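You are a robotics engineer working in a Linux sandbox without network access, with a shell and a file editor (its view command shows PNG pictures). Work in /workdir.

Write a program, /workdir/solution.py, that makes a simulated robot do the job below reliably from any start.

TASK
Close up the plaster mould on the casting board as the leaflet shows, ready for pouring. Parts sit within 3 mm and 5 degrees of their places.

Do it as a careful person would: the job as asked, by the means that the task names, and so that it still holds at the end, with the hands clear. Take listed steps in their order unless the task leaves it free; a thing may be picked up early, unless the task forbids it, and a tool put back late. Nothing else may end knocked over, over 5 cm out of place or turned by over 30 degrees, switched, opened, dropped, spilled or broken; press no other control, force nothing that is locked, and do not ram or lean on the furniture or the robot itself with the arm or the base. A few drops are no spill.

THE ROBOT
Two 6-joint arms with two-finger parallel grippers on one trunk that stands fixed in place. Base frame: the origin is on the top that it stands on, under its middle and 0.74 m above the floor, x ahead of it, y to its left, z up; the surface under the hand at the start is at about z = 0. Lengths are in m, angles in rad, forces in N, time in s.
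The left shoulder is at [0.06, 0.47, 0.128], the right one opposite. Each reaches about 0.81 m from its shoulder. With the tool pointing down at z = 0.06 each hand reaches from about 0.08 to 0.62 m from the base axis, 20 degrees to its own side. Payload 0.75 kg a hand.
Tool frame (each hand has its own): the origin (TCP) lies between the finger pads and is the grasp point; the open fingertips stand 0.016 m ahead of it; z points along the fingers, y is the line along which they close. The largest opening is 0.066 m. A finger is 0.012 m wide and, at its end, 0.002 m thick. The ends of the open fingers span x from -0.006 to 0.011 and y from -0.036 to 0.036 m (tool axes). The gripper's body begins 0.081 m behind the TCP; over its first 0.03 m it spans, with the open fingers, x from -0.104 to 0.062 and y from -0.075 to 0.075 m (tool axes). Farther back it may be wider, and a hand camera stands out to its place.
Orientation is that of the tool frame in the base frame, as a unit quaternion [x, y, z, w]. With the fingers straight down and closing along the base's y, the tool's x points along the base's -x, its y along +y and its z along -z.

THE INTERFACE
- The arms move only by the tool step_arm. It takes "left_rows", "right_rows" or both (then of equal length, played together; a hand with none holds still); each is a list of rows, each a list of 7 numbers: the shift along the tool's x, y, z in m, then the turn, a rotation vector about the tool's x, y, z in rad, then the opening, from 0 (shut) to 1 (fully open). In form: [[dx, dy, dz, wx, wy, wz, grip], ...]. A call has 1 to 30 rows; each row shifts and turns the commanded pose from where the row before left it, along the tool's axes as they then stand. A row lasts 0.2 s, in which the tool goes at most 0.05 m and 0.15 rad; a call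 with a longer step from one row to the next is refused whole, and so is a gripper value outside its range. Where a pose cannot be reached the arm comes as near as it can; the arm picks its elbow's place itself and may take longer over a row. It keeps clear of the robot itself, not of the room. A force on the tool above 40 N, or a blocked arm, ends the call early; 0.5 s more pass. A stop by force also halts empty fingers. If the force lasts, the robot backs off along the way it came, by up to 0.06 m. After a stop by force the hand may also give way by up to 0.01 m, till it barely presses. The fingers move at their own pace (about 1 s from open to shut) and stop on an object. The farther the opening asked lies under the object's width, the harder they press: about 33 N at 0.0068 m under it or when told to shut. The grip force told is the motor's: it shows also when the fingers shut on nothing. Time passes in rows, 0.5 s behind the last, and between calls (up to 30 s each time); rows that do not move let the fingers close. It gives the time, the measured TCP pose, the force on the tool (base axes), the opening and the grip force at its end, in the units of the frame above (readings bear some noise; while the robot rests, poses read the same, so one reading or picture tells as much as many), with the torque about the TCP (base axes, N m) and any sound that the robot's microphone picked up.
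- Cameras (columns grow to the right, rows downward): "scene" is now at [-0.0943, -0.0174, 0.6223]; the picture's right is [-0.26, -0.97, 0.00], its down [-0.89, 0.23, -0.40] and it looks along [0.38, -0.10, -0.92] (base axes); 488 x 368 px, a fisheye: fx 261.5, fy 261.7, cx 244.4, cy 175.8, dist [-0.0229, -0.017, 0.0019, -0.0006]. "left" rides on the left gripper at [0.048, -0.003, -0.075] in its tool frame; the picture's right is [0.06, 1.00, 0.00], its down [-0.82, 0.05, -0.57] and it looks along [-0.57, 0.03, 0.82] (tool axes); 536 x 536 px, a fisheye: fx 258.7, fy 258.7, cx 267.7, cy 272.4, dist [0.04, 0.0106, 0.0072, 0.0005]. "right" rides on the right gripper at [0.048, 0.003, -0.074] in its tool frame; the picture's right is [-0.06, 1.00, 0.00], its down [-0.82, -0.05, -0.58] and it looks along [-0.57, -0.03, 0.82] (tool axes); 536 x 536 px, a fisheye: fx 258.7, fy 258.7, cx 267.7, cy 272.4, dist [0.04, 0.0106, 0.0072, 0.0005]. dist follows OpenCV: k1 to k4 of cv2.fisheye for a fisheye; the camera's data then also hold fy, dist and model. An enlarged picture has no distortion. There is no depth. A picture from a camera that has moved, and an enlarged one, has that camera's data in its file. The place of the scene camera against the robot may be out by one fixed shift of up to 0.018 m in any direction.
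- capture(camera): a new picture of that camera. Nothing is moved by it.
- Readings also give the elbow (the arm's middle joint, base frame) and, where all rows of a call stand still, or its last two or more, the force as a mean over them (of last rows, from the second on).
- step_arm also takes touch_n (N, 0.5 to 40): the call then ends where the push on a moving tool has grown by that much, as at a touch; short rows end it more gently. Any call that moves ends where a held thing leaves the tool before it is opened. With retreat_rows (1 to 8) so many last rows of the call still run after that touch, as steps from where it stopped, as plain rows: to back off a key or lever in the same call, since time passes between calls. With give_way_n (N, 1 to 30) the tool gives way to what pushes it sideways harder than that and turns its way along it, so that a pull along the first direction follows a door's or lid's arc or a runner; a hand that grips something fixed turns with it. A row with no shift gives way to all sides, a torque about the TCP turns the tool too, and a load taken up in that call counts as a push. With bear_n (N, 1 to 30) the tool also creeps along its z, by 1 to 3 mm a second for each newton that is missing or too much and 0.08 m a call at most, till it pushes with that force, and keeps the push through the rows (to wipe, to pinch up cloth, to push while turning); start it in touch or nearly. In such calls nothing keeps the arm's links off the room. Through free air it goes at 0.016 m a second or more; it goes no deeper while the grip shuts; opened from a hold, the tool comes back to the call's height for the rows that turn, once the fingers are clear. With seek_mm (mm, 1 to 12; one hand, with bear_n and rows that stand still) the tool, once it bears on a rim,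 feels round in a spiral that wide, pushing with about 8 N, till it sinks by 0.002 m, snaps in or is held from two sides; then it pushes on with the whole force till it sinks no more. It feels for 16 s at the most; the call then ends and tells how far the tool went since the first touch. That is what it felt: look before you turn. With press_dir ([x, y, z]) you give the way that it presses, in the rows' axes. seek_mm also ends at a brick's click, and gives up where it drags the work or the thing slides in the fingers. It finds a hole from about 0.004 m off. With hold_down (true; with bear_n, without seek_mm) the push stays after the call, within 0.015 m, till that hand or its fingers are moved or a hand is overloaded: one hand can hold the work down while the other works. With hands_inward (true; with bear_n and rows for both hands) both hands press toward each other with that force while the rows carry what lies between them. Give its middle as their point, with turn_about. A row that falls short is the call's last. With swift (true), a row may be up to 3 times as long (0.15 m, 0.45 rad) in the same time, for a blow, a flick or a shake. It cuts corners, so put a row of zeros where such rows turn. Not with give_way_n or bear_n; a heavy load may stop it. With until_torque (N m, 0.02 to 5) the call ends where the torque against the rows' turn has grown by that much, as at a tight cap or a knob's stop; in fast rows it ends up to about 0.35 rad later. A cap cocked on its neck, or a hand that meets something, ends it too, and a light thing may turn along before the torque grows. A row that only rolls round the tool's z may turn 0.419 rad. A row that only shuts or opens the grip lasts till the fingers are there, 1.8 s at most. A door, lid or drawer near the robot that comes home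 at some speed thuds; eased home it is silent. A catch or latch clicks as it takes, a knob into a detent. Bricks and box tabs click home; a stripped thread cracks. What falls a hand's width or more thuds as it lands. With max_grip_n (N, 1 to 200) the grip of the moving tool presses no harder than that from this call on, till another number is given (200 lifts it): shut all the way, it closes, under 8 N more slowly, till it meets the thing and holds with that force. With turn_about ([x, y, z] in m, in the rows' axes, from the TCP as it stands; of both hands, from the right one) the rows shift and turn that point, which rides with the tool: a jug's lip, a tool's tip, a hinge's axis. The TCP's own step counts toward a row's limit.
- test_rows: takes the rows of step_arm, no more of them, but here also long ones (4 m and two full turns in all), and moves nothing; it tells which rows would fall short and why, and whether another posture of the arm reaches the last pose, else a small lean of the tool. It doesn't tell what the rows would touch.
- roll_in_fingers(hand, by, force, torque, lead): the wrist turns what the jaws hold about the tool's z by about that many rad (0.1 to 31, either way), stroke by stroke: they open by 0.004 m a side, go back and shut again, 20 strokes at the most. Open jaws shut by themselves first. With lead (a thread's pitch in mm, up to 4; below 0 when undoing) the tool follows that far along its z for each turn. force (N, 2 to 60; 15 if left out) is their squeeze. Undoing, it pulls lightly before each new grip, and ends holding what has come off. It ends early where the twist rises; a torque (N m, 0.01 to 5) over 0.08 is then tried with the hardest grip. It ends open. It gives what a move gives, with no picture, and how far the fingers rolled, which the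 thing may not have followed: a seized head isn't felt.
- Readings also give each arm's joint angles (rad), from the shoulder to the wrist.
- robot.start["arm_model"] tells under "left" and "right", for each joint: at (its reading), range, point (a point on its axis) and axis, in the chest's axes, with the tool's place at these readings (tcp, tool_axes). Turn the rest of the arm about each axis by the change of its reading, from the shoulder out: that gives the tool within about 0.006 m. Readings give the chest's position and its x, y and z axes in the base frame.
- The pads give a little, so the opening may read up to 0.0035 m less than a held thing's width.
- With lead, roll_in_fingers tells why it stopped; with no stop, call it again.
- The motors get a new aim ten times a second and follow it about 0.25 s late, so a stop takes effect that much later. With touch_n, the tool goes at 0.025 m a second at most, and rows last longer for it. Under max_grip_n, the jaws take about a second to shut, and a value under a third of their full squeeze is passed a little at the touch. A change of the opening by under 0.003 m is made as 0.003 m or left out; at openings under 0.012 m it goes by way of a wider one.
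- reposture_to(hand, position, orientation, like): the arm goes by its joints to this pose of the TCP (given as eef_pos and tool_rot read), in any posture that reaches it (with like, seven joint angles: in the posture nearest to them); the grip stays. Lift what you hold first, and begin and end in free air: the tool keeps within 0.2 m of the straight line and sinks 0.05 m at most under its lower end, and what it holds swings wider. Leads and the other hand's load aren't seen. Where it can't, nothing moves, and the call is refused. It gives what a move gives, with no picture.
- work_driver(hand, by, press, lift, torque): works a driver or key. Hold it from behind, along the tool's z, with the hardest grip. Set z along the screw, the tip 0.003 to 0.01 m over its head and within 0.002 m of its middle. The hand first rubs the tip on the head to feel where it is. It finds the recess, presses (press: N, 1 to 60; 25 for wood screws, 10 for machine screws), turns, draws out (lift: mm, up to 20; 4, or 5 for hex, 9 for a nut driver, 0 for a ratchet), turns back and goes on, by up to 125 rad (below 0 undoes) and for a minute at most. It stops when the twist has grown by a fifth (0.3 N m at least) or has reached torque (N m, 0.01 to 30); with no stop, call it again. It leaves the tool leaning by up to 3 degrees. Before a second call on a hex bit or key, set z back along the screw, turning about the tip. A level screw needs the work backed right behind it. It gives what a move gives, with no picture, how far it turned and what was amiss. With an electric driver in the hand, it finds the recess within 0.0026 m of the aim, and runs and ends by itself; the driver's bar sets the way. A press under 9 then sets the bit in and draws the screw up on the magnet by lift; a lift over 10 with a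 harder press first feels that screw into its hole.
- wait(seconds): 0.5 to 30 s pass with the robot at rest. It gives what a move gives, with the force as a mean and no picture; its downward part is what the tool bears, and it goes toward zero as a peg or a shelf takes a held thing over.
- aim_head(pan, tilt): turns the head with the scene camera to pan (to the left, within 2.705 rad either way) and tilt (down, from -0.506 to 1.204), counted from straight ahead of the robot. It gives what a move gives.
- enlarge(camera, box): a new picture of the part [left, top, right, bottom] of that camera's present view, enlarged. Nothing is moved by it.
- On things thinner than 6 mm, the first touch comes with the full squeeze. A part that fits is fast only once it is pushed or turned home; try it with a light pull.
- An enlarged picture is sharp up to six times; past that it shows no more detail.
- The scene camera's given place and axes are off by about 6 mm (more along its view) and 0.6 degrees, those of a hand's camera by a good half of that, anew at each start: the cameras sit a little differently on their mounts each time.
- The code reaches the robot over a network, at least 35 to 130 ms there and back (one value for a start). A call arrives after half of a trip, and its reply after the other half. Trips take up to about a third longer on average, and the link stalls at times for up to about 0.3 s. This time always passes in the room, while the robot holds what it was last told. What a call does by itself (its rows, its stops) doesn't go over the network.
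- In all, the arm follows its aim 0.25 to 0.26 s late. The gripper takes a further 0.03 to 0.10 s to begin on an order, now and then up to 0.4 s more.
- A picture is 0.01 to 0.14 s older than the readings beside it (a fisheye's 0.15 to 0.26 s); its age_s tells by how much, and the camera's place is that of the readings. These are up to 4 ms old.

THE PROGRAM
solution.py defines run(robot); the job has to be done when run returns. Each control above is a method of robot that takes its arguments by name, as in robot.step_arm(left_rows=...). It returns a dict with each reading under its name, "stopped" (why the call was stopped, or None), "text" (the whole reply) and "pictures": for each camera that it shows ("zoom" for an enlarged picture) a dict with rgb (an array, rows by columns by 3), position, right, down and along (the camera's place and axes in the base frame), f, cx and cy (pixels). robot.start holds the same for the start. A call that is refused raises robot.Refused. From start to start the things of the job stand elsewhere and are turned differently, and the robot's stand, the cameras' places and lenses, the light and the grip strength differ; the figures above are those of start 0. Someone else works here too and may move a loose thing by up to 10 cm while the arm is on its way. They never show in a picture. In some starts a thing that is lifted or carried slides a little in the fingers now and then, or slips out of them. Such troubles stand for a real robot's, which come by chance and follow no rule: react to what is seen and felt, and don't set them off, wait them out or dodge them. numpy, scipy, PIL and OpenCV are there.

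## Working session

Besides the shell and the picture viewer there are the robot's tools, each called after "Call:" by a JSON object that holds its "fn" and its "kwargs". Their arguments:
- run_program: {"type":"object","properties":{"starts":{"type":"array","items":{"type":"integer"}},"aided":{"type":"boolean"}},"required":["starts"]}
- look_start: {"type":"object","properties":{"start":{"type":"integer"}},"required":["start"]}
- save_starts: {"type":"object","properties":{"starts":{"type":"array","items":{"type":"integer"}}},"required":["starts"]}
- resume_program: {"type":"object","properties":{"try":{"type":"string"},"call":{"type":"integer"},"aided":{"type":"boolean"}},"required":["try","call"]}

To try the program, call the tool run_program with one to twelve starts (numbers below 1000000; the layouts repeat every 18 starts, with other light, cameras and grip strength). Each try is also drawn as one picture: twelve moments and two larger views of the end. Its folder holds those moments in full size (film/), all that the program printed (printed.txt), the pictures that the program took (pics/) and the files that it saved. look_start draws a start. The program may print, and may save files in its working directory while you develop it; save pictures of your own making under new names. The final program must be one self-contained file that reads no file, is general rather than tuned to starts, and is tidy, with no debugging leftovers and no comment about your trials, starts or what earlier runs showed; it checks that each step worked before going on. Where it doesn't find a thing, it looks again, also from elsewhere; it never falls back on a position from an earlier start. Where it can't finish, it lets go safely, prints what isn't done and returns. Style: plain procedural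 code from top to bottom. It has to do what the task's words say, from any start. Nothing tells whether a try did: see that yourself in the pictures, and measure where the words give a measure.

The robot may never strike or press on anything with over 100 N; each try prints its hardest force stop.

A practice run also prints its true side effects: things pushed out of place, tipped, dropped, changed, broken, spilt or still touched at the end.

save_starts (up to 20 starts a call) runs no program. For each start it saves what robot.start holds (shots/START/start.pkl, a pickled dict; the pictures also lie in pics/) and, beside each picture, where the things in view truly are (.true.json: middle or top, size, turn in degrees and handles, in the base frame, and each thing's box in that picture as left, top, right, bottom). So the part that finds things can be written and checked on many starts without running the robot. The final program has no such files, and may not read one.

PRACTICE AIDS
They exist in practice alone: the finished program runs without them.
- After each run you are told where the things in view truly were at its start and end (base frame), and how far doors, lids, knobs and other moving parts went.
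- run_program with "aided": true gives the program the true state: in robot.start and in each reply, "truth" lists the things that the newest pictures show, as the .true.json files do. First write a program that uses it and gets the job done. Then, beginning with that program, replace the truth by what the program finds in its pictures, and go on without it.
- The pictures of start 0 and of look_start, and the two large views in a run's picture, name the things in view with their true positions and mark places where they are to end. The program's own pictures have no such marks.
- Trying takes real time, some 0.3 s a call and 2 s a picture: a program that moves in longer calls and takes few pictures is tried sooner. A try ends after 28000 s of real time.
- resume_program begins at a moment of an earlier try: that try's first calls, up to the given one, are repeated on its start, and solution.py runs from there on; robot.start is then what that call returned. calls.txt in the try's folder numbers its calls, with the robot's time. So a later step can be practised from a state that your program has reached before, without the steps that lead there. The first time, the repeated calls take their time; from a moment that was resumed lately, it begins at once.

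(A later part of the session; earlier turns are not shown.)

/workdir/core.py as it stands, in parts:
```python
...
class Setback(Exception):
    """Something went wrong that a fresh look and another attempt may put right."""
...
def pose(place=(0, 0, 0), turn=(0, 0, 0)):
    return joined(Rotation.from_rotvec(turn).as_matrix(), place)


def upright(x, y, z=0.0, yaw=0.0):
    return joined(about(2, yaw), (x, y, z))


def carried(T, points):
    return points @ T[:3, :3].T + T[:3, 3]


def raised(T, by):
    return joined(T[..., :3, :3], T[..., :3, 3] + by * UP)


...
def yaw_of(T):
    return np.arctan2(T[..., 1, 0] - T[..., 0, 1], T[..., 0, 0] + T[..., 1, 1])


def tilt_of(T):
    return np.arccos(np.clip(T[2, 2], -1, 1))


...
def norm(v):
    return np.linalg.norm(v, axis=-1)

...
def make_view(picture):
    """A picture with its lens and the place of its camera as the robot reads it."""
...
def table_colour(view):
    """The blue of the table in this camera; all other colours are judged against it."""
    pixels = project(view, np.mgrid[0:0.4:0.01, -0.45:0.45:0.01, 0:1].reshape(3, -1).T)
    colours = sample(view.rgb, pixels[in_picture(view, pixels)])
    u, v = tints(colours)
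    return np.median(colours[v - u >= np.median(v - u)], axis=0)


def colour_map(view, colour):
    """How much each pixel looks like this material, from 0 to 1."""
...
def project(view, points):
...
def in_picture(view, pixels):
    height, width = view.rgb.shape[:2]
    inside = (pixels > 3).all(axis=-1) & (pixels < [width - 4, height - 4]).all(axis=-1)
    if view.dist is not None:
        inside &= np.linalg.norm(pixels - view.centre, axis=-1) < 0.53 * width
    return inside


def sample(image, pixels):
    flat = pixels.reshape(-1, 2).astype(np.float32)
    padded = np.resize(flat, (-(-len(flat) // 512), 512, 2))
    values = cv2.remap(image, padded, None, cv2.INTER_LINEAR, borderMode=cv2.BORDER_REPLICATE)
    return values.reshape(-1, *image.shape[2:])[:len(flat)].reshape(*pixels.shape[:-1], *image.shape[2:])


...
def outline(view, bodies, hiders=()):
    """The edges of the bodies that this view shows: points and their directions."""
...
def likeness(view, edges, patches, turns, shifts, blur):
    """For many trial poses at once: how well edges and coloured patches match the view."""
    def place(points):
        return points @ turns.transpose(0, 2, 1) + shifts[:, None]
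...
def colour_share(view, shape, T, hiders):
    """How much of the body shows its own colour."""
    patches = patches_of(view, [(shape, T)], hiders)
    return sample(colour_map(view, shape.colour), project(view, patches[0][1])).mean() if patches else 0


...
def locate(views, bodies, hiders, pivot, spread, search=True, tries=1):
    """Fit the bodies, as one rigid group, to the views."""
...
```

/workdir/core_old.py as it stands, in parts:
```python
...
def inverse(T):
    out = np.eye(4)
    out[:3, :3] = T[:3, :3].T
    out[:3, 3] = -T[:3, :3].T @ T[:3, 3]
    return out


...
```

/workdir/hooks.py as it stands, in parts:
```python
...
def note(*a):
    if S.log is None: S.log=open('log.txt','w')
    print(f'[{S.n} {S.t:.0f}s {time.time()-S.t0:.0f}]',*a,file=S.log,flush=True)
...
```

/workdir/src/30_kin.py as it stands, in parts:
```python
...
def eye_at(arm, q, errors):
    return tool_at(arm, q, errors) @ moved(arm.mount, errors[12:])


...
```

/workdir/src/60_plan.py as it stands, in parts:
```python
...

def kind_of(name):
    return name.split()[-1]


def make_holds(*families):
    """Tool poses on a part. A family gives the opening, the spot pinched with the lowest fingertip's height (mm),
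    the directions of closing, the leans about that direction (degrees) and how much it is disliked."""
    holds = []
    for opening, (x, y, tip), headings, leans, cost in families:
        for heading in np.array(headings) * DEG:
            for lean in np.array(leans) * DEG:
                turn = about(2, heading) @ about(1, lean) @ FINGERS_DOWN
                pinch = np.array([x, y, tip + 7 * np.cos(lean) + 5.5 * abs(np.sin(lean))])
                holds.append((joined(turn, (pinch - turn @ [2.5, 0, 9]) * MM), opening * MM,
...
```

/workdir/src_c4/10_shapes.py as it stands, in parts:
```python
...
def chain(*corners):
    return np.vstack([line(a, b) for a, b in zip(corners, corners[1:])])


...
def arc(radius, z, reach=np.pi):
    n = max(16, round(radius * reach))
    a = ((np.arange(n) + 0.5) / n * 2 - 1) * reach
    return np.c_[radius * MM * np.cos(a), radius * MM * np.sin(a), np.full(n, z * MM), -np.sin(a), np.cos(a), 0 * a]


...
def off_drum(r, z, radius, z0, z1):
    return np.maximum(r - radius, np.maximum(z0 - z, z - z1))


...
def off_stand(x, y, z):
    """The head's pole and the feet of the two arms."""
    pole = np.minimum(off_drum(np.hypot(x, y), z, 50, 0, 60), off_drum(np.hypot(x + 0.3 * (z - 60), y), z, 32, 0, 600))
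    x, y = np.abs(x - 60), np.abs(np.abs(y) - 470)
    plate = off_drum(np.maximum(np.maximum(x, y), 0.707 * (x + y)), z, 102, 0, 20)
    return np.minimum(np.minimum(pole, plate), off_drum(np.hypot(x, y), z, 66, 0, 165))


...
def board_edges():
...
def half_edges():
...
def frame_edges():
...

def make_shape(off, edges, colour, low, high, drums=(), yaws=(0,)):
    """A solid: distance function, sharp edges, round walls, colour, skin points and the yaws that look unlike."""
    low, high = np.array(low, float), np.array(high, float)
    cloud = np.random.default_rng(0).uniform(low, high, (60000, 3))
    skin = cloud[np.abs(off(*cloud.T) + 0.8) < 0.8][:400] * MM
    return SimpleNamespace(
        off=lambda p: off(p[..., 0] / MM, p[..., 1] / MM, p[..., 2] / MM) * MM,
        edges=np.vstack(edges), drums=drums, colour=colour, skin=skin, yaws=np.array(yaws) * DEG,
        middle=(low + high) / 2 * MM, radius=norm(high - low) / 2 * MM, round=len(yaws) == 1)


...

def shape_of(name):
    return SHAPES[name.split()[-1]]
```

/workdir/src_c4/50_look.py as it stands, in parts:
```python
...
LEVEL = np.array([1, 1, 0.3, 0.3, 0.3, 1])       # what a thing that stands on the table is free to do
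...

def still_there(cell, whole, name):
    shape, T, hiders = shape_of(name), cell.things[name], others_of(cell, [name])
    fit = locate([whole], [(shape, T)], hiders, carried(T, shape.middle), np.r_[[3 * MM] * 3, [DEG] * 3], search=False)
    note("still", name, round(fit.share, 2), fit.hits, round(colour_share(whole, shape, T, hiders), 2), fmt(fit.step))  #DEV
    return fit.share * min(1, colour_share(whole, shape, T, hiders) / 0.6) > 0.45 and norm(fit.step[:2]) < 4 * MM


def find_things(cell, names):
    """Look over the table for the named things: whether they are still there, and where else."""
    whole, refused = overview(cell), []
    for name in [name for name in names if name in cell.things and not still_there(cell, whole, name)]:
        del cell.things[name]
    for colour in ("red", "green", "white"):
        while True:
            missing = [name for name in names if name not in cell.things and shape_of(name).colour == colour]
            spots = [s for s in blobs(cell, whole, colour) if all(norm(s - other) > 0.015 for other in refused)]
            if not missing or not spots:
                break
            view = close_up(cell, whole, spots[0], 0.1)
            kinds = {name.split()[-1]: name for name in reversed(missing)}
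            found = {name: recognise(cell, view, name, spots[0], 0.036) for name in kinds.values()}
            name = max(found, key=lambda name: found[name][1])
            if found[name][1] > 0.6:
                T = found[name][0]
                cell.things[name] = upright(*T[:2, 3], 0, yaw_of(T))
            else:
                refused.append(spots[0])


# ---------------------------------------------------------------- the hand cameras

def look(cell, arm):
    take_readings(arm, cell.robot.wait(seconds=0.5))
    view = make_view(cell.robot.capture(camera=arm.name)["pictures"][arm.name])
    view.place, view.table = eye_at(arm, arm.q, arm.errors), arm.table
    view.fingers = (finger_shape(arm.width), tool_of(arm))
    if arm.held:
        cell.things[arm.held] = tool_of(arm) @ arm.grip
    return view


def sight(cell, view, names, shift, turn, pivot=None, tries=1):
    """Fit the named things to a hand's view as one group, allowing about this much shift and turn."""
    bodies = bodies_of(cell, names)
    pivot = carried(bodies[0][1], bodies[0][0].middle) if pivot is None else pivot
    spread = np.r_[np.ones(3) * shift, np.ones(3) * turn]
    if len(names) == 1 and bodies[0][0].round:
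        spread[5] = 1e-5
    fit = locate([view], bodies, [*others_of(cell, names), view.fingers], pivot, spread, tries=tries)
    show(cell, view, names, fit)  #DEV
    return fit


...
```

```bash
cd /workdir && for s in 7 11 8; do echo == $s; awk '/LINED (left|right) half/{p=1} p&&/ease|LINED|sits/{print} /sits/{p=0}' runs/025_start$s/log.txt | sed -E 's/ +/ /g; s/^\[[0-9]+ [0-9]+s [0-9]+\] //' | cut -c1-100 | awk '{a[NR]=$0} /sits/{for(i=NR-7;i<=NR;i++)print a[i]}' | head -16; done; grep -A12 -B12 "collar does not" runs/025_start10/log.txt | grep -E "sight|inspect|sits|truth|LINED" | sed -E 's/ +/ /g' | cut -c1-130 | head -30
```

```text
== 7
ease 1 0 [-0.3 10.2 0.1 0. -0.1 -0.9] 0.1 [-2.4, 7.8, -2.1]
ease 1 0 [-0.3 8.1 -0.3 0. -0.1 -0.9] 0.0 [-2.0, 7.9, -2.7]
ease 1 0 [-0.3 5. -0.3 0.1 -0.1 -1. ] 0.0 [-1.6, 7.9, -3.0]
ease 1 0 [-0.5 3.1 -0.6 0.1 -0.1 -1. ] 0.0 [-2.5, 8.5, -2.5]
ease 1 0 [-0.4 0.1 0.4 0.1 0. -1.1] 0.0 [-2.7, 8.5, -2.8]
ease 0 1 [-0.1 -1.6 0.6 -0.1 -0.1 -0.9] 0.3 [0.5, -0.5, 0.4]
ease 0 0 [-0.3 -1.5 -0.3 -0.1 -0.1 -0.8] 0.2 [-0.2, -0.9, 0.1]
sits left half [ 0.2 1.3 0.2 -0.1 0.1 0.5]
ease 1 0 [-0.1 -1.2 -0.5 -0.3 0.4 1.1] 0.4 [-1.4, -8.2, -2.7]
ease 1 0 [ 0.1 0.9 -0.2 -0.1 0.3 1.1] 0.2 [0.0, -2.7, -0.7]
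ease 0 0 [0. 2.1 1.1 0. 0.2 1. ] 1.1 [0.3, -1.4, -0.3]
ease 0 0 [0.2 2. 1. 0. 0.1 1. ] 2.1 [-1.3, -3.7, 1.0]
ease 0 0 [0.2 2. 0.9 0. 0.1 1. ] 3.0 [-0.1, -4.0, 0.2]
ease 0 0 [0.2 2. 0.8 0. 0.1 1. ] 3.9 [0.1, -4.1, 0.7]
ease 0 0 [0.2 2. 0.7 0. 0.1 1. ] 4.6 [-0.1, -3.8, 0.5]
sits right half [-0.4 -1.4 -0. 0.3 0.3 -0.9]
== 11
ease 1 0 [ 0. 7.5 0.2 -0. -0.2 0.3] 0.0 [-2.0, 8.0, -3.4]
ease 1 0 [-0.3 5.4 -0.3 -0. -0.2 0.3] 0.0 [-1.6, 7.8, -2.9]
ease 1 0 [ 0.3 2.2 0.6 -0. -0.2 0.3] 0.0 [-2.1, 8.0, -3.2]
ease 1 0 [ 0. 0.2 0.1 -0. -0.2 0.3] 0.0 [-3.2, 8.0, -2.6]
ease 0 0 [-0.2 -0.8 1.1 -0. -0.2 0.3] 1.1 [-2.1, 6.8, -2.2]
ease 0 0 [-0.2 -0.7 0.6 0.1 -0.2 0.2] 1.7 [-2.0, 5.7, -1.3]
ease 0 0 [-0. -0.9 0.1 0.1 -0.2 0.3] 2.1 [-1.6, 5.2, -1.2]
sits left half [ 0.4 0. 0.1 0.2 -0.1 -0.2]
ease 1 0 [ 0. 0.3 -0.7 -0.5 -0. -0.1] 0.0 [-1.5, -6.7, -4.1]
ease 0 0 [ 0. 1. 0.8 -0.5 -0. -0.1] 0.9 [-1.4, -7.0, -3.6]
ease 0 0 [ 0. 1.1 0.8 -0.5 -0. -0.1] 1.7 [-1.8, -7.0, -2.7]
ease 0 0 [ 0.1 1.4 0.8 -0.4 -0. -0.1] 2.6 [-1.6, -6.2, -1.9]
ease 0 0 [ 0.1 1.5 0.8 -0.4 -0. -0.1] 3.4 [-1.8, -6.7, -1.3]
ease 0 0 [ 0.1 1.6 0.8 -0.4 -0. -0.1] 4.2 [-0.7, -7.4, -1.2]
ease 0 0 [ 0.2 1.9 0.8 -0.4 -0. -0.1] 5.0 [-1.1, -6.6, -1.4]
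sits right half [ 0.2 -1.6 0.2 0.3 0.3 -0. ]
== 8
ease 1 0 [ 0.1 0.3 -0.3 0.2 -0. 0. ] 0.0 [-1.3, 8.4, -2.6]
ease 0 0 [ 0.1 -0.4 1.2 0.2 -0. 0. ] 1.2 [-2.1, 8.3, -3.4]
ease 0 0 [-0. -0.6 1.2 0.2 -0. 0. ] 2.3 [-2.4, 7.8, -2.2]
ease 0 0 [-0. -0.6 0.6 0.2 -0. 0. ] 2.9 [-1.0, 7.1, -2.7]
ease 0 0 [-0. -0.8 0.6 0.2 -0. 0. ] 3.7 [-0.6, 6.4, -1.6]
ease 0 0 [-0. -1. 0.6 0.2 -0. 0. ] 4.5 [-1.2, 6.0, -2.2]
ease 0 0 [ 0.1 -1.7 0.4 0.1 -0. 0.1] 5.1 [-1.6, 5.0, -0.4]
sits left half [ 0.5 -3. -0. 0.1 -0.1 -0. ]
ease 1 0 [ 0.2 4.3 -0.3 -0.1 -0.1 -0.7] 0.0 [-2.0, 8.5, -3.6]
ease 1 0 [ 0.2 2.1 -0.2 -0.1 -0.2 -0.7] 0.0 [-2.7, 8.6, -2.8]
ease 1 0 [-0.6 0.2 -0.6 0.1 -0.2 -0.7] 0.0 [-2.7, 8.1, -3.3]
ease 0 0 [-0.6 -0.5 0.8 0.1 -0.2 -0.7] 0.8 [-2.6, 8.2, -2.9]
ease 0 0 [-0.6 -0.6 0.7 0.1 -0.2 -0.7] 1.5 [-1.6, 5.6, -2.1]
ease 0 0 [-0.6 -0.7 0.7 0.1 -0.2 -0.7] 2.3 [-0.5, 6.1, -1.0]
ease 0 0 [-0.5 -1.1 0.1 0.1 -0.2 -0.7] 1.1 [-1.4, 6.4, -1.0]
sits left half [ 0.5 1.5 0.2 0.3 -0.3 0.3]
[529 616s 285] LINED collar [ 0.5 0.2 3.2 0.1 -0.1 0.5]
[529 616s 285] truth collar [0.14 0. 0.092] -128 tilt 1 err [ -1.7 19.5 1. 0.3 -0.3 128. ]
[538 625s 289] sight 84 ['board'] 0.97 245 [-0.1 -0.7 0.1 0.1 0. -0.1] col 0.66
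[538 625s 289] sight 85 ['collar'] 0.54 157 [ 0.1 0.7 -0.7 -0. -0.1 -0. ] col 0.83
[544 640s 295] sight 86 ['collar'] 0.66 190 [ 0.1 0.3 -0.5 0. -0.1 -0. ] col 0.75
[544 640s 295] truth collar [0.14 0. 0.084] -128 tilt 0 err [ -2. 19. -0.7 -0.1 -0.4 127.8]
[574 665s 309] truth collar [0.141 0. 0.1 ] -129 tilt 0 err [ -2.3 19.2 0.1 0.5 -0.3 128.4]
[578 669s 311] LINED collar [ 0.7 0.4 2.2 0.2 -0. -0.1]
[578 669s 311] truth collar [0.14 0.001 0.092] -129 tilt 0 err [ -1.7 18.7 0.1 0.4 -0.4 128.4]
[586 678s 315] sight 93 ['board'] 0.96 247 [-0. -0.7 0.2 0.1 0. 0.1] col 0.63
[586 678s 315] sight 94 ['collar'] 0.54 157 [-0. 0.3 -0.9 0. -0.1 -0. ] col 0.82
[592 693s 320] sight 95 ['collar'] 0.51 146 [ 0. -0.2 -0.7 -0. 0. -0. ] col 0.84
```

```bash
cd /workdir && grep -B6 -A3 "HALT" runs/025_start8/log.txt | cut -c1-420; ls runs/024_start3/*.pkl; ls runs/024_start3/pics | tail -64 | grep png | tr '\n' ' '; cat r4.py | head -40
```

```text
[338 428s 190] ease 1 0 [ 0.9  0.1  1.2 -0.3 -0.2 -0.3] 0.0 [0.3, 0.0, 0.4]
[339 429s 190] ease 1 0 [ 0.5  0.7  0.2 -0.3 -0.2 -0.3] 0.0 [1.9, -0.5, 0.2]
[341 430s 191] sight 54 ['board', 'foot', 'left half'] 0.88 439 [ 0.9 -0.2 -0.   0.1  0.   0.1] col 0.29
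[341 430s 191] sight 55 ['right half'] 0.92 122 [-1.3 -0.  -0.5  0.   1.9 -0.2] col 0.73
[341 430s 191] chi 15.9
[341 430s 191] truth right half [ 0.1394 -0.03    0.029 ] -91 tilt 3 err [-24.6  -5.7   2.8  -0.3   1.8   0.7]
[342 431s 192] HALT None ["right hand out of reach, approached as far as the arm can: row 1 (row 1: the arm would meet the robot's body; short by 0.006 m and 0.035 rad)"]
[342 431s 192] SETBACK the right arm was stopped: out of reach
[345 435s 193] travel right 4 -0.3 [28.5 18.1]
[349 443s 198] sight 56 ['right half'] 0.9 183 [ 0.2 -1.5 -2.4 -2.9 -0.4  0.5] col 0.93
runs/024_start3/cp_149_left_half.pkl
runs/024_start3/cp_218_right_half.pkl
runs/024_start3/cp_250_right_half.pkl
runs/024_start3/cp_253_right_half.pkl
runs/024_start3/cp_256_right_half.pkl
runs/024_start3/cp_259_right_half.pkl
runs/024_start3/cp_262_right_half.pkl
runs/024_start3/cp_265_right_half.pkl
runs/024_start3/cp_268_right_half.pkl
runs/024_start3/cp_271_right_half.pkl
runs/024_start3/cp_97_foot.pkl
runs/024_start3/sights.pkl
200_left.png 205_left.png 213_left.png 245_left.png 248_scene.png 252_right.png 261_right.png 273_right.png 280_scene.png 281_zoom.png 282_zoom.png 283_scene.png 284_zoom.png 285_zoom.png 286_scene.png 287_zoom.png 288_zoom.png 289_scene.png 290_zoom.png 291_zoom.png 292_scene.png 293_zoom.png 294_zoom.png 295_scene.png 296_zoom.png 297_zoom.png 298_scene.png 299_zoom.png 300_zoom.png 301_scene.png 302_zoom.png 303_zoom.png from core import *
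import pickle,json,glob
from PIL import Image
def load(f):
    j=json.load(open(f[:-4]+'.json')); j['rgb']=np.array(Image.open(f).convert('RGB')); return make_view(j)
cell,_=pickle.load(open('runs/019_start1/cp_156_left_half.pkl','rb'))
print(cell.things['board'][:3,3],[a.errors[:3] for a in cell.arms])
v=load('runs/019_start1/pics/010_scene.png'); v.place=pose(np.array([.14,0,0])-cell.things['board'][:3,3])@cell.head_error@v.read
ims=[]
for s in (1,-1):
  for z in (.016,):
    g=np.dstack([*np.mgrid[.25:-.1:-.0005,s*.47+.2:s*.47-.2:-.0005]]); g=np.dstack([g,np.full(g.shape[:2],z)])
    im=np.clip((sample(v.rgb,project(v,g))/255)**.55*255,0,255).astype('u1').copy()
    px=lambda x,y:(int((s*.47+.2-y)/.0005),int((.25-x)/.0005))
    cv2.circle(im,px(.06,s*.47),204,(255,0,255)); cv2.circle(im,px(.06,s*.47),3,(255,0,255))
    ims.append(im)
Image.fromarray(np.hstack(ims)).save('tmp/a.png')
```

```bash
cd /workdir && cat > ed.py <<'EOF'
def sub(f,a,b):
    f='/workdir/src/'+f; s=open(f).read(); assert s.count(a)==1,(f,s.count(a),a); open(f,'w').write(s.replace(a,b))
def between(f,a,b,new):
    """replace from the start of a up to the start of b"""
    f='/workdir/src/'+f; s=open(f).read(); i=s.index(a); j=s.index(b,i) if b else len(s); open(f,'w').write(s[:i]+new+s[j:])
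EOF
python3 - <<'EOF'
from ed import *
between('10_shapes.py','def make_shape','def shape_of','''def make_shape(off, edges, colour, low, high, drums=(), yaws=(0,), tipped=()):
    """A solid: distance function, sharp edges, round walls, colour, skin points and the yaws that look unlike.

    Its stances are the ways it can lie on the table, grouped by the quarter turns that it takes to right it."""
    low, high, edges = np.array(low, float), np.array(high, float), np.vstack(edges)
    cloud = np.random.default_rng(0).uniform(low, high, (60000, 3))
    skin, middle = cloud[np.abs(off(*cloud.T) + 0.8) < 0.8][:400] * MM, (low + high) / 2 * MM
    stances = [[pose(turn=(x * DEG, y * DEG, 0)) @ pose(-middle) for x, y in turns] for turns in ([(0, 0)], *tipped)]
    return SimpleNamespace(
        off=lambda p: off(p[..., 0] / MM, p[..., 1] / MM, p[..., 2] / MM) * MM,
        edges=edges, drums=drums, colour=colour, skin=skin, yaws=np.array(yaws) * DEG, round=len(yaws) == 1,
        middle=middle, radius=norm(high - low) / 2 * MM,
        stances=[np.array([raised(T, -carried(T, edges[:, :3])[:, 2].min()) for T in group]) for group in stances])


SIDE_OR_TOP = ([(0, 90)], [(0, 180)])
SHAPES = {
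    "board": make_shape(off_board, [board_edges()], "wood", (-65, -122, 0), (65, 122, 22), [(6, 12, 19.4)],
                        range(-90, 90, 6)),
    "foot": make_shape(off_foot, [arc(24, 0), arc(24, 17), arc(14, 18), arc(10.5, 22), arc(6.5, 0)], "white",
                       (-24, -24, 0), (24, 24, 22), [(24, 0, 17)], tipped=SIDE_OR_TOP),
    "half": make_shape(off_half, [half_edges()], "white", (0, -44, 0), (42, 44, 78), (), range(0, 360, 10),
                       tipped=([(0, 90), (90, 0), (-90, 0)], [(0, -90), (0, 180)])),
    "frame": make_shape(off_frame, [frame_edges()], "red", (-76, -55, 0), (76, 55, 14), (), range(0, 180, 6)),
    "collar": make_shape(off_collar, [arc(29, 26), arc(29, 6.5), arc(22.4, 26), arc(20.4, 24), arc(20.4, 0), arc(26, 1.5)],
                         "white", (-29, -29, 0), (29, 29, 26), [(29, 6.5, 26)], tipped=SIDE_OR_TOP),
    "sieve": make_shape(off_sieve, [arc(27, 34), arc(24, 34), arc(27, 8), arc(18, 11.2), arc(18, 0)], "green",
                        (-27, -27, 0), (27, 27, 34), [(27, 8, 34)], tipped=SIDE_OR_TOP),
    "beaker": make_shape(lambda x, y, z: off_drum(np.hypot(x, y), z, 34.4, 0, 95), [arc(35, 95), arc(30.5, 95)], "white",
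                         (-35, -35, 0), (35, 35, 95), [(34.5, 60, 95)]),
    "leaflet": make_shape(off_leaflet, [chain((0, -210, 0), (0, 210, 0), (159, 210, 265), (159, -210, 265), (0, -210, 0))],
                          "white", (0, -210, 0), (188, 210, 265), (), range(-40, 41, 4)),
    "stand": SimpleNamespace(off=lambda p: off_stand(*np.moveaxis(p, -1, 0) / MM) * MM, middle=np.zeros(3), radius=0.7),
}


''')
between('10_shapes.py','def shape_of',None,'''def kind_of(name):
    return name.split()[-1]


def shape_of(name):
    return SHAPES[kind_of(name)]


def turns_to_right(name, T):
    face_down = kind_of(name) == "half" and T[2, 0] > 0.7
    return min(round(tilt_of(T) / (90 * DEG)) + face_down, len(shape_of(name).stances) - 1)

''')
sub('60_plan.py','''def kind_of(name):
    return name.split()[-1]


''','')

between('50_look.py','LEVEL =','def still_there','''LEVEL = np.array([3.6 * MM, 0.2 * DEG])      # how far off in height and tilt a thing that stands on the table may seem
UNSURE = np.array([12 * MM, 0.6 * DEG])
ASKEW = np.array([10 * MM, 8 * DEG])


def bodies_of(cell, names):
    return [(shape_of(name), cell.things[name]) for name in names]


def others_of(cell, names):
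    return bodies_of(cell, [name for name in cell.things if name not in (*names, "stand", "leaflet")])


def middle_of(name, T):
    return carried(T, shape_of(name).middle)


def overview(cell):
    view = make_view(cell.robot.capture(camera="scene")["pictures"]["scene"])
    view.camera, view.place = "scene", cell.head_error @ view.read
    view.table = table_colour(view)
    return view


def close_up(cell, whole, spot, reach):
    """An enlarged view of what lies round this spot."""
    pixels = project(whole, spot + reach * np.r_[whole.place[:3, :2].T, -whole.place[:3, :2].T])
    box = np.clip([pixels.min(axis=0), pixels.max(axis=0)], 0, whole.rgb.shape[1::-1])
    view = make_view(cell.robot.enlarge(camera=whole.camera, box=[int(b) for b in box.ravel()])["pictures"]["zoom"])
    view.place, view.table = whole.place @ inverse(whole.read) @ view.read, whole.table
    return view


def blobs(cell, whole, colour):
    """Middles of the patches of this colour on the table that no known thing accounts for, large ones first."""
    step = 3 * MM
    table = np.dstack([*np.mgrid[-0.06:0.6:step, -0.58:0.58:step]])
    table = np.dstack([table, np.full(table.shape[:2], 0.015)])
    free, pixels = colour_map(whole, colour).copy(), project(whole, table)
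    for name, T in cell.things.items():
        if name != "stand" and (name == "leaflet" or colour == "white" and shape_of(name).colour in ("white", "wood")):
            corners = project(whole, carried(T, shape_of(name).edges[:, :3])).astype(np.int32)
            cv2.fillConvexPoly(free, cv2.convexHull(corners), 0)
    mask = ((sample(free, pixels) > 0.5) & in_picture(whole, pixels)).astype(np.uint8)
    _, _, sizes, middles = cv2.connectedComponentsWithStats(cv2.morphologyEx(mask, cv2.MORPH_OPEN, np.ones((2, 2))))
    return [table[round(middles[k, 1]), round(middles[k, 0])] for k in 1 + np.argsort(-sizes[1:, 4])
            if sizes[k, 4] * step ** 2 > 7e-4]


def rough_pose(view, shape, stance, spot, reach, hiders):
    """The place near the spot and the yaw at which the shape, in this stance, looks most like the view."""
    shifts = np.c_[np.mgrid[-1:1:17j, -1:1:17j].reshape(2, -1).T * reach, np.zeros(17 * 17)]
    turns, best, most = np.tile(np.eye(3), (len(shifts), 1, 1)), None, -1
    for yaw in np.arange(0, 360, 12) * DEG if shape.round and abs(stance[2, 2]) < 0.5 else shape.yaws:
        T = upright(*spot[:2], 0, yaw) @ stance
        edges = outline(view, [(shape, T)], hiders)
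        if len(edges) >= 10:
            patches = [(shape.colour, carried(T, shape.skin[:60]))]
            merit = likeness(view, edges[::1 + len(edges) // 100], patches, turns, shifts, 4)
            if merit.max() > most:
                best, most = pose(shifts[merit.argmax()]) @ T, merit.max()
    return best


def recognise(cell, view, name, spot, reach, freedom, stance=None):
    """How well the named thing explains the view near the spot (0 to 1), and in what pose."""
    shape, hiders = shape_of(name), others_of(cell, [name])
    T = rough_pose(view, shape, shape.stances[0][0] if stance is None else stance, spot, reach, hiders)
    if T is None:
        return 0, None
    spread = np.r_[[reach / 8] * 2, freedom[[0, 1, 1]], 5 * DEG]
    fit = locate([view], [(shape, T)], hiders, middle_of(name, T), spread, tries=3 if freedom is ASKEW else 1)
    T = fit.motion @ T
    note("recognise", name, middle_of(name, T), T[2, :3].round(2), round(fit.share, 2), fit.hits, round(colour_share(view, shape, T, hiders), 2))  #DEV
    return fit.share * min(1, colour_share(view, shape, T, hiders) / 0.6), T


def grounded(name, T):
    """The pose, raised if it reaches into the table."""
    return raised(T, max(0, -carried(T, shape_of(name).edges[:, :3])[:, 2].min()))


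def find_board(cell):
    """Find the board, and take the head camera's height and tilt from how it looks."""
    for pan, tilt in ((0.0, 1.2), (0.3, 1.15), (-0.3, 1.15)):
        cell.robot.aim_head(pan=pan, tilt=tilt)
        cell.robot.wait(seconds=0.5)
        whole = overview(cell)
        for spot in blobs(cell, whole, "wood")[:3]:
            merit, T = recognise(cell, close_up(cell, whole, spot, 0.16), "board", spot, 0.04, UNSURE)
            if merit > 0.6:
                cell.things["board"] = upright(*T[:2, 3], 0, yaw_of(T))
                cell.head_error = cell.things["board"] @ inverse(T) @ cell.head_error
                return
    raise Setback("the casting board is not to be seen")


def find_leaflet(cell):
    whole = overview(cell)
    for spot in blobs(cell, whole, "white")[:2]:
        merit, T = recognise(cell, whole, "leaflet", spot, 0.12, UNSURE)
        if merit > 0.3:
            cell.things["leaflet"] = upright(*T[:2, 3], 0, yaw_of(T))
            return


''')
between('50_look.py','def find_things','# ---------------------------------------------------------------- the hand cameras','''def find_standing(cell, whole, names):
    """Look over the table for these things, standing the right way up."""
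    refused = []
    for colour in ("red", "green", "white"):
        while True:
            missing = [name for name in names if name not in cell.things and shape_of(name).colour == colour]
            spots = [s for s in blobs(cell, whole, colour) if all(norm(s - other) > 0.015 for other in refused)]
            if not missing or not spots:
                break
            view = close_up(cell, whole, spots[0], 0.1)
            kinds = {kind_of(name): name for name in reversed(missing)}
            found = [(*recognise(cell, view, name, spots[0], 0.036, LEVEL), name) for name in kinds.values()]
            merit, T, name = max(found, key=lambda one: one[0])
            if merit > 0.6:
                cell.things[name] = upright(*T[:2, 3], 0, yaw_of(T))
            else:
                refused.append(spots[0])


def find_fallen(cell, whole, name):
    """Look for a part that has got away, from where it last was outward, however it may lie."""
    shape, last, found = shape_of(name), middle_of(name, cell.lost[name]) * [1, 1, 0], []
    spots = sorted(blobs(cell, whole, shape.colour), key=lambda spot: norm(spot - last))[:3]
    for spot in [*spots[:1], last, *spots[1:]]:
        if not in_picture(whole, project(whole, spot)):
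            continue
        view = close_up(cell, whole, spot + 0.03 * UP, 0.13)
        on_mould = len(cell.seated) > 1 and norm(spot - cell.things["board"][:3, 3]) < 0.1
        for turns, stances in enumerate(shape.stances):
            for stance in stances:
                for height, freedom in [(0, LEVEL), (0.01, ASKEW)] + [(0.09, ASKEW)] * int(on_mould):
                    merit, T = recognise(cell, view, name, spot, 0.04, freedom, raised(stance, height))
                    found.append((merit - 0.04 * turns - 0.06 * (freedom is ASKEW), T))
        if max(merit for merit, _ in found) > 0.7:
            break
    merit, T = max(found, key=lambda one: one[0], default=(0, None))
    note("FALLEN", name, round(merit, 2), None if T is None else (middle_of(name, T), T[2, :3].round(2)))  #DEV
    if merit > 0.5:
        cell.things[name] = grounded(name, T)
        del cell.lost[name]


def find_things(cell, whole, names):
    find_standing(cell, whole, [name for name in names if name not in cell.lost])
    for name in names:
        if name in cell.lost:
            find_fallen(cell, whole, name)


''')
sub('50_look.py','''    view.place, view.table = eye_at(arm, arm.q, arm.errors), arm.table
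''','''    view.camera, view.place, view.table = arm.name, eye_at(arm, arm.q, arm.errors), arm.table
''')
sub('50_look.py','''    if len(names) == 1 and bodies[0][0].round:
        spread[5] = 1e-5
''','''    if len(names) == 1 and bodies[0][0].round and abs(bodies[0][1][2, 2]) > 0.9:
        spread[5] = 1e-5
''')
EOF
sed -n '/def sight(/,/return fit/p' src/50_look.py
```

```text
def sight(cell, view, names, shift, turn, pivot=None, tries=1):
    """Fit the named things to a hand's view as one group, allowing about this much shift and turn."""
    bodies = bodies_of(cell, names)
    pivot = carried(bodies[0][1], bodies[0][0].middle) if pivot is None else pivot
    spread = np.r_[np.ones(3) * shift, np.ones(3) * turn]
    if len(names) == 1 and bodies[0][0].round and abs(bodies[0][1][2, 2]) > 0.9:
        spread[5] = 1e-5
    fit = locate([view], bodies, [*others_of(cell, names), view.fingers], pivot, spread, tries=tries)
    show(cell, view, names, fit)  #DEV
    return fit
```

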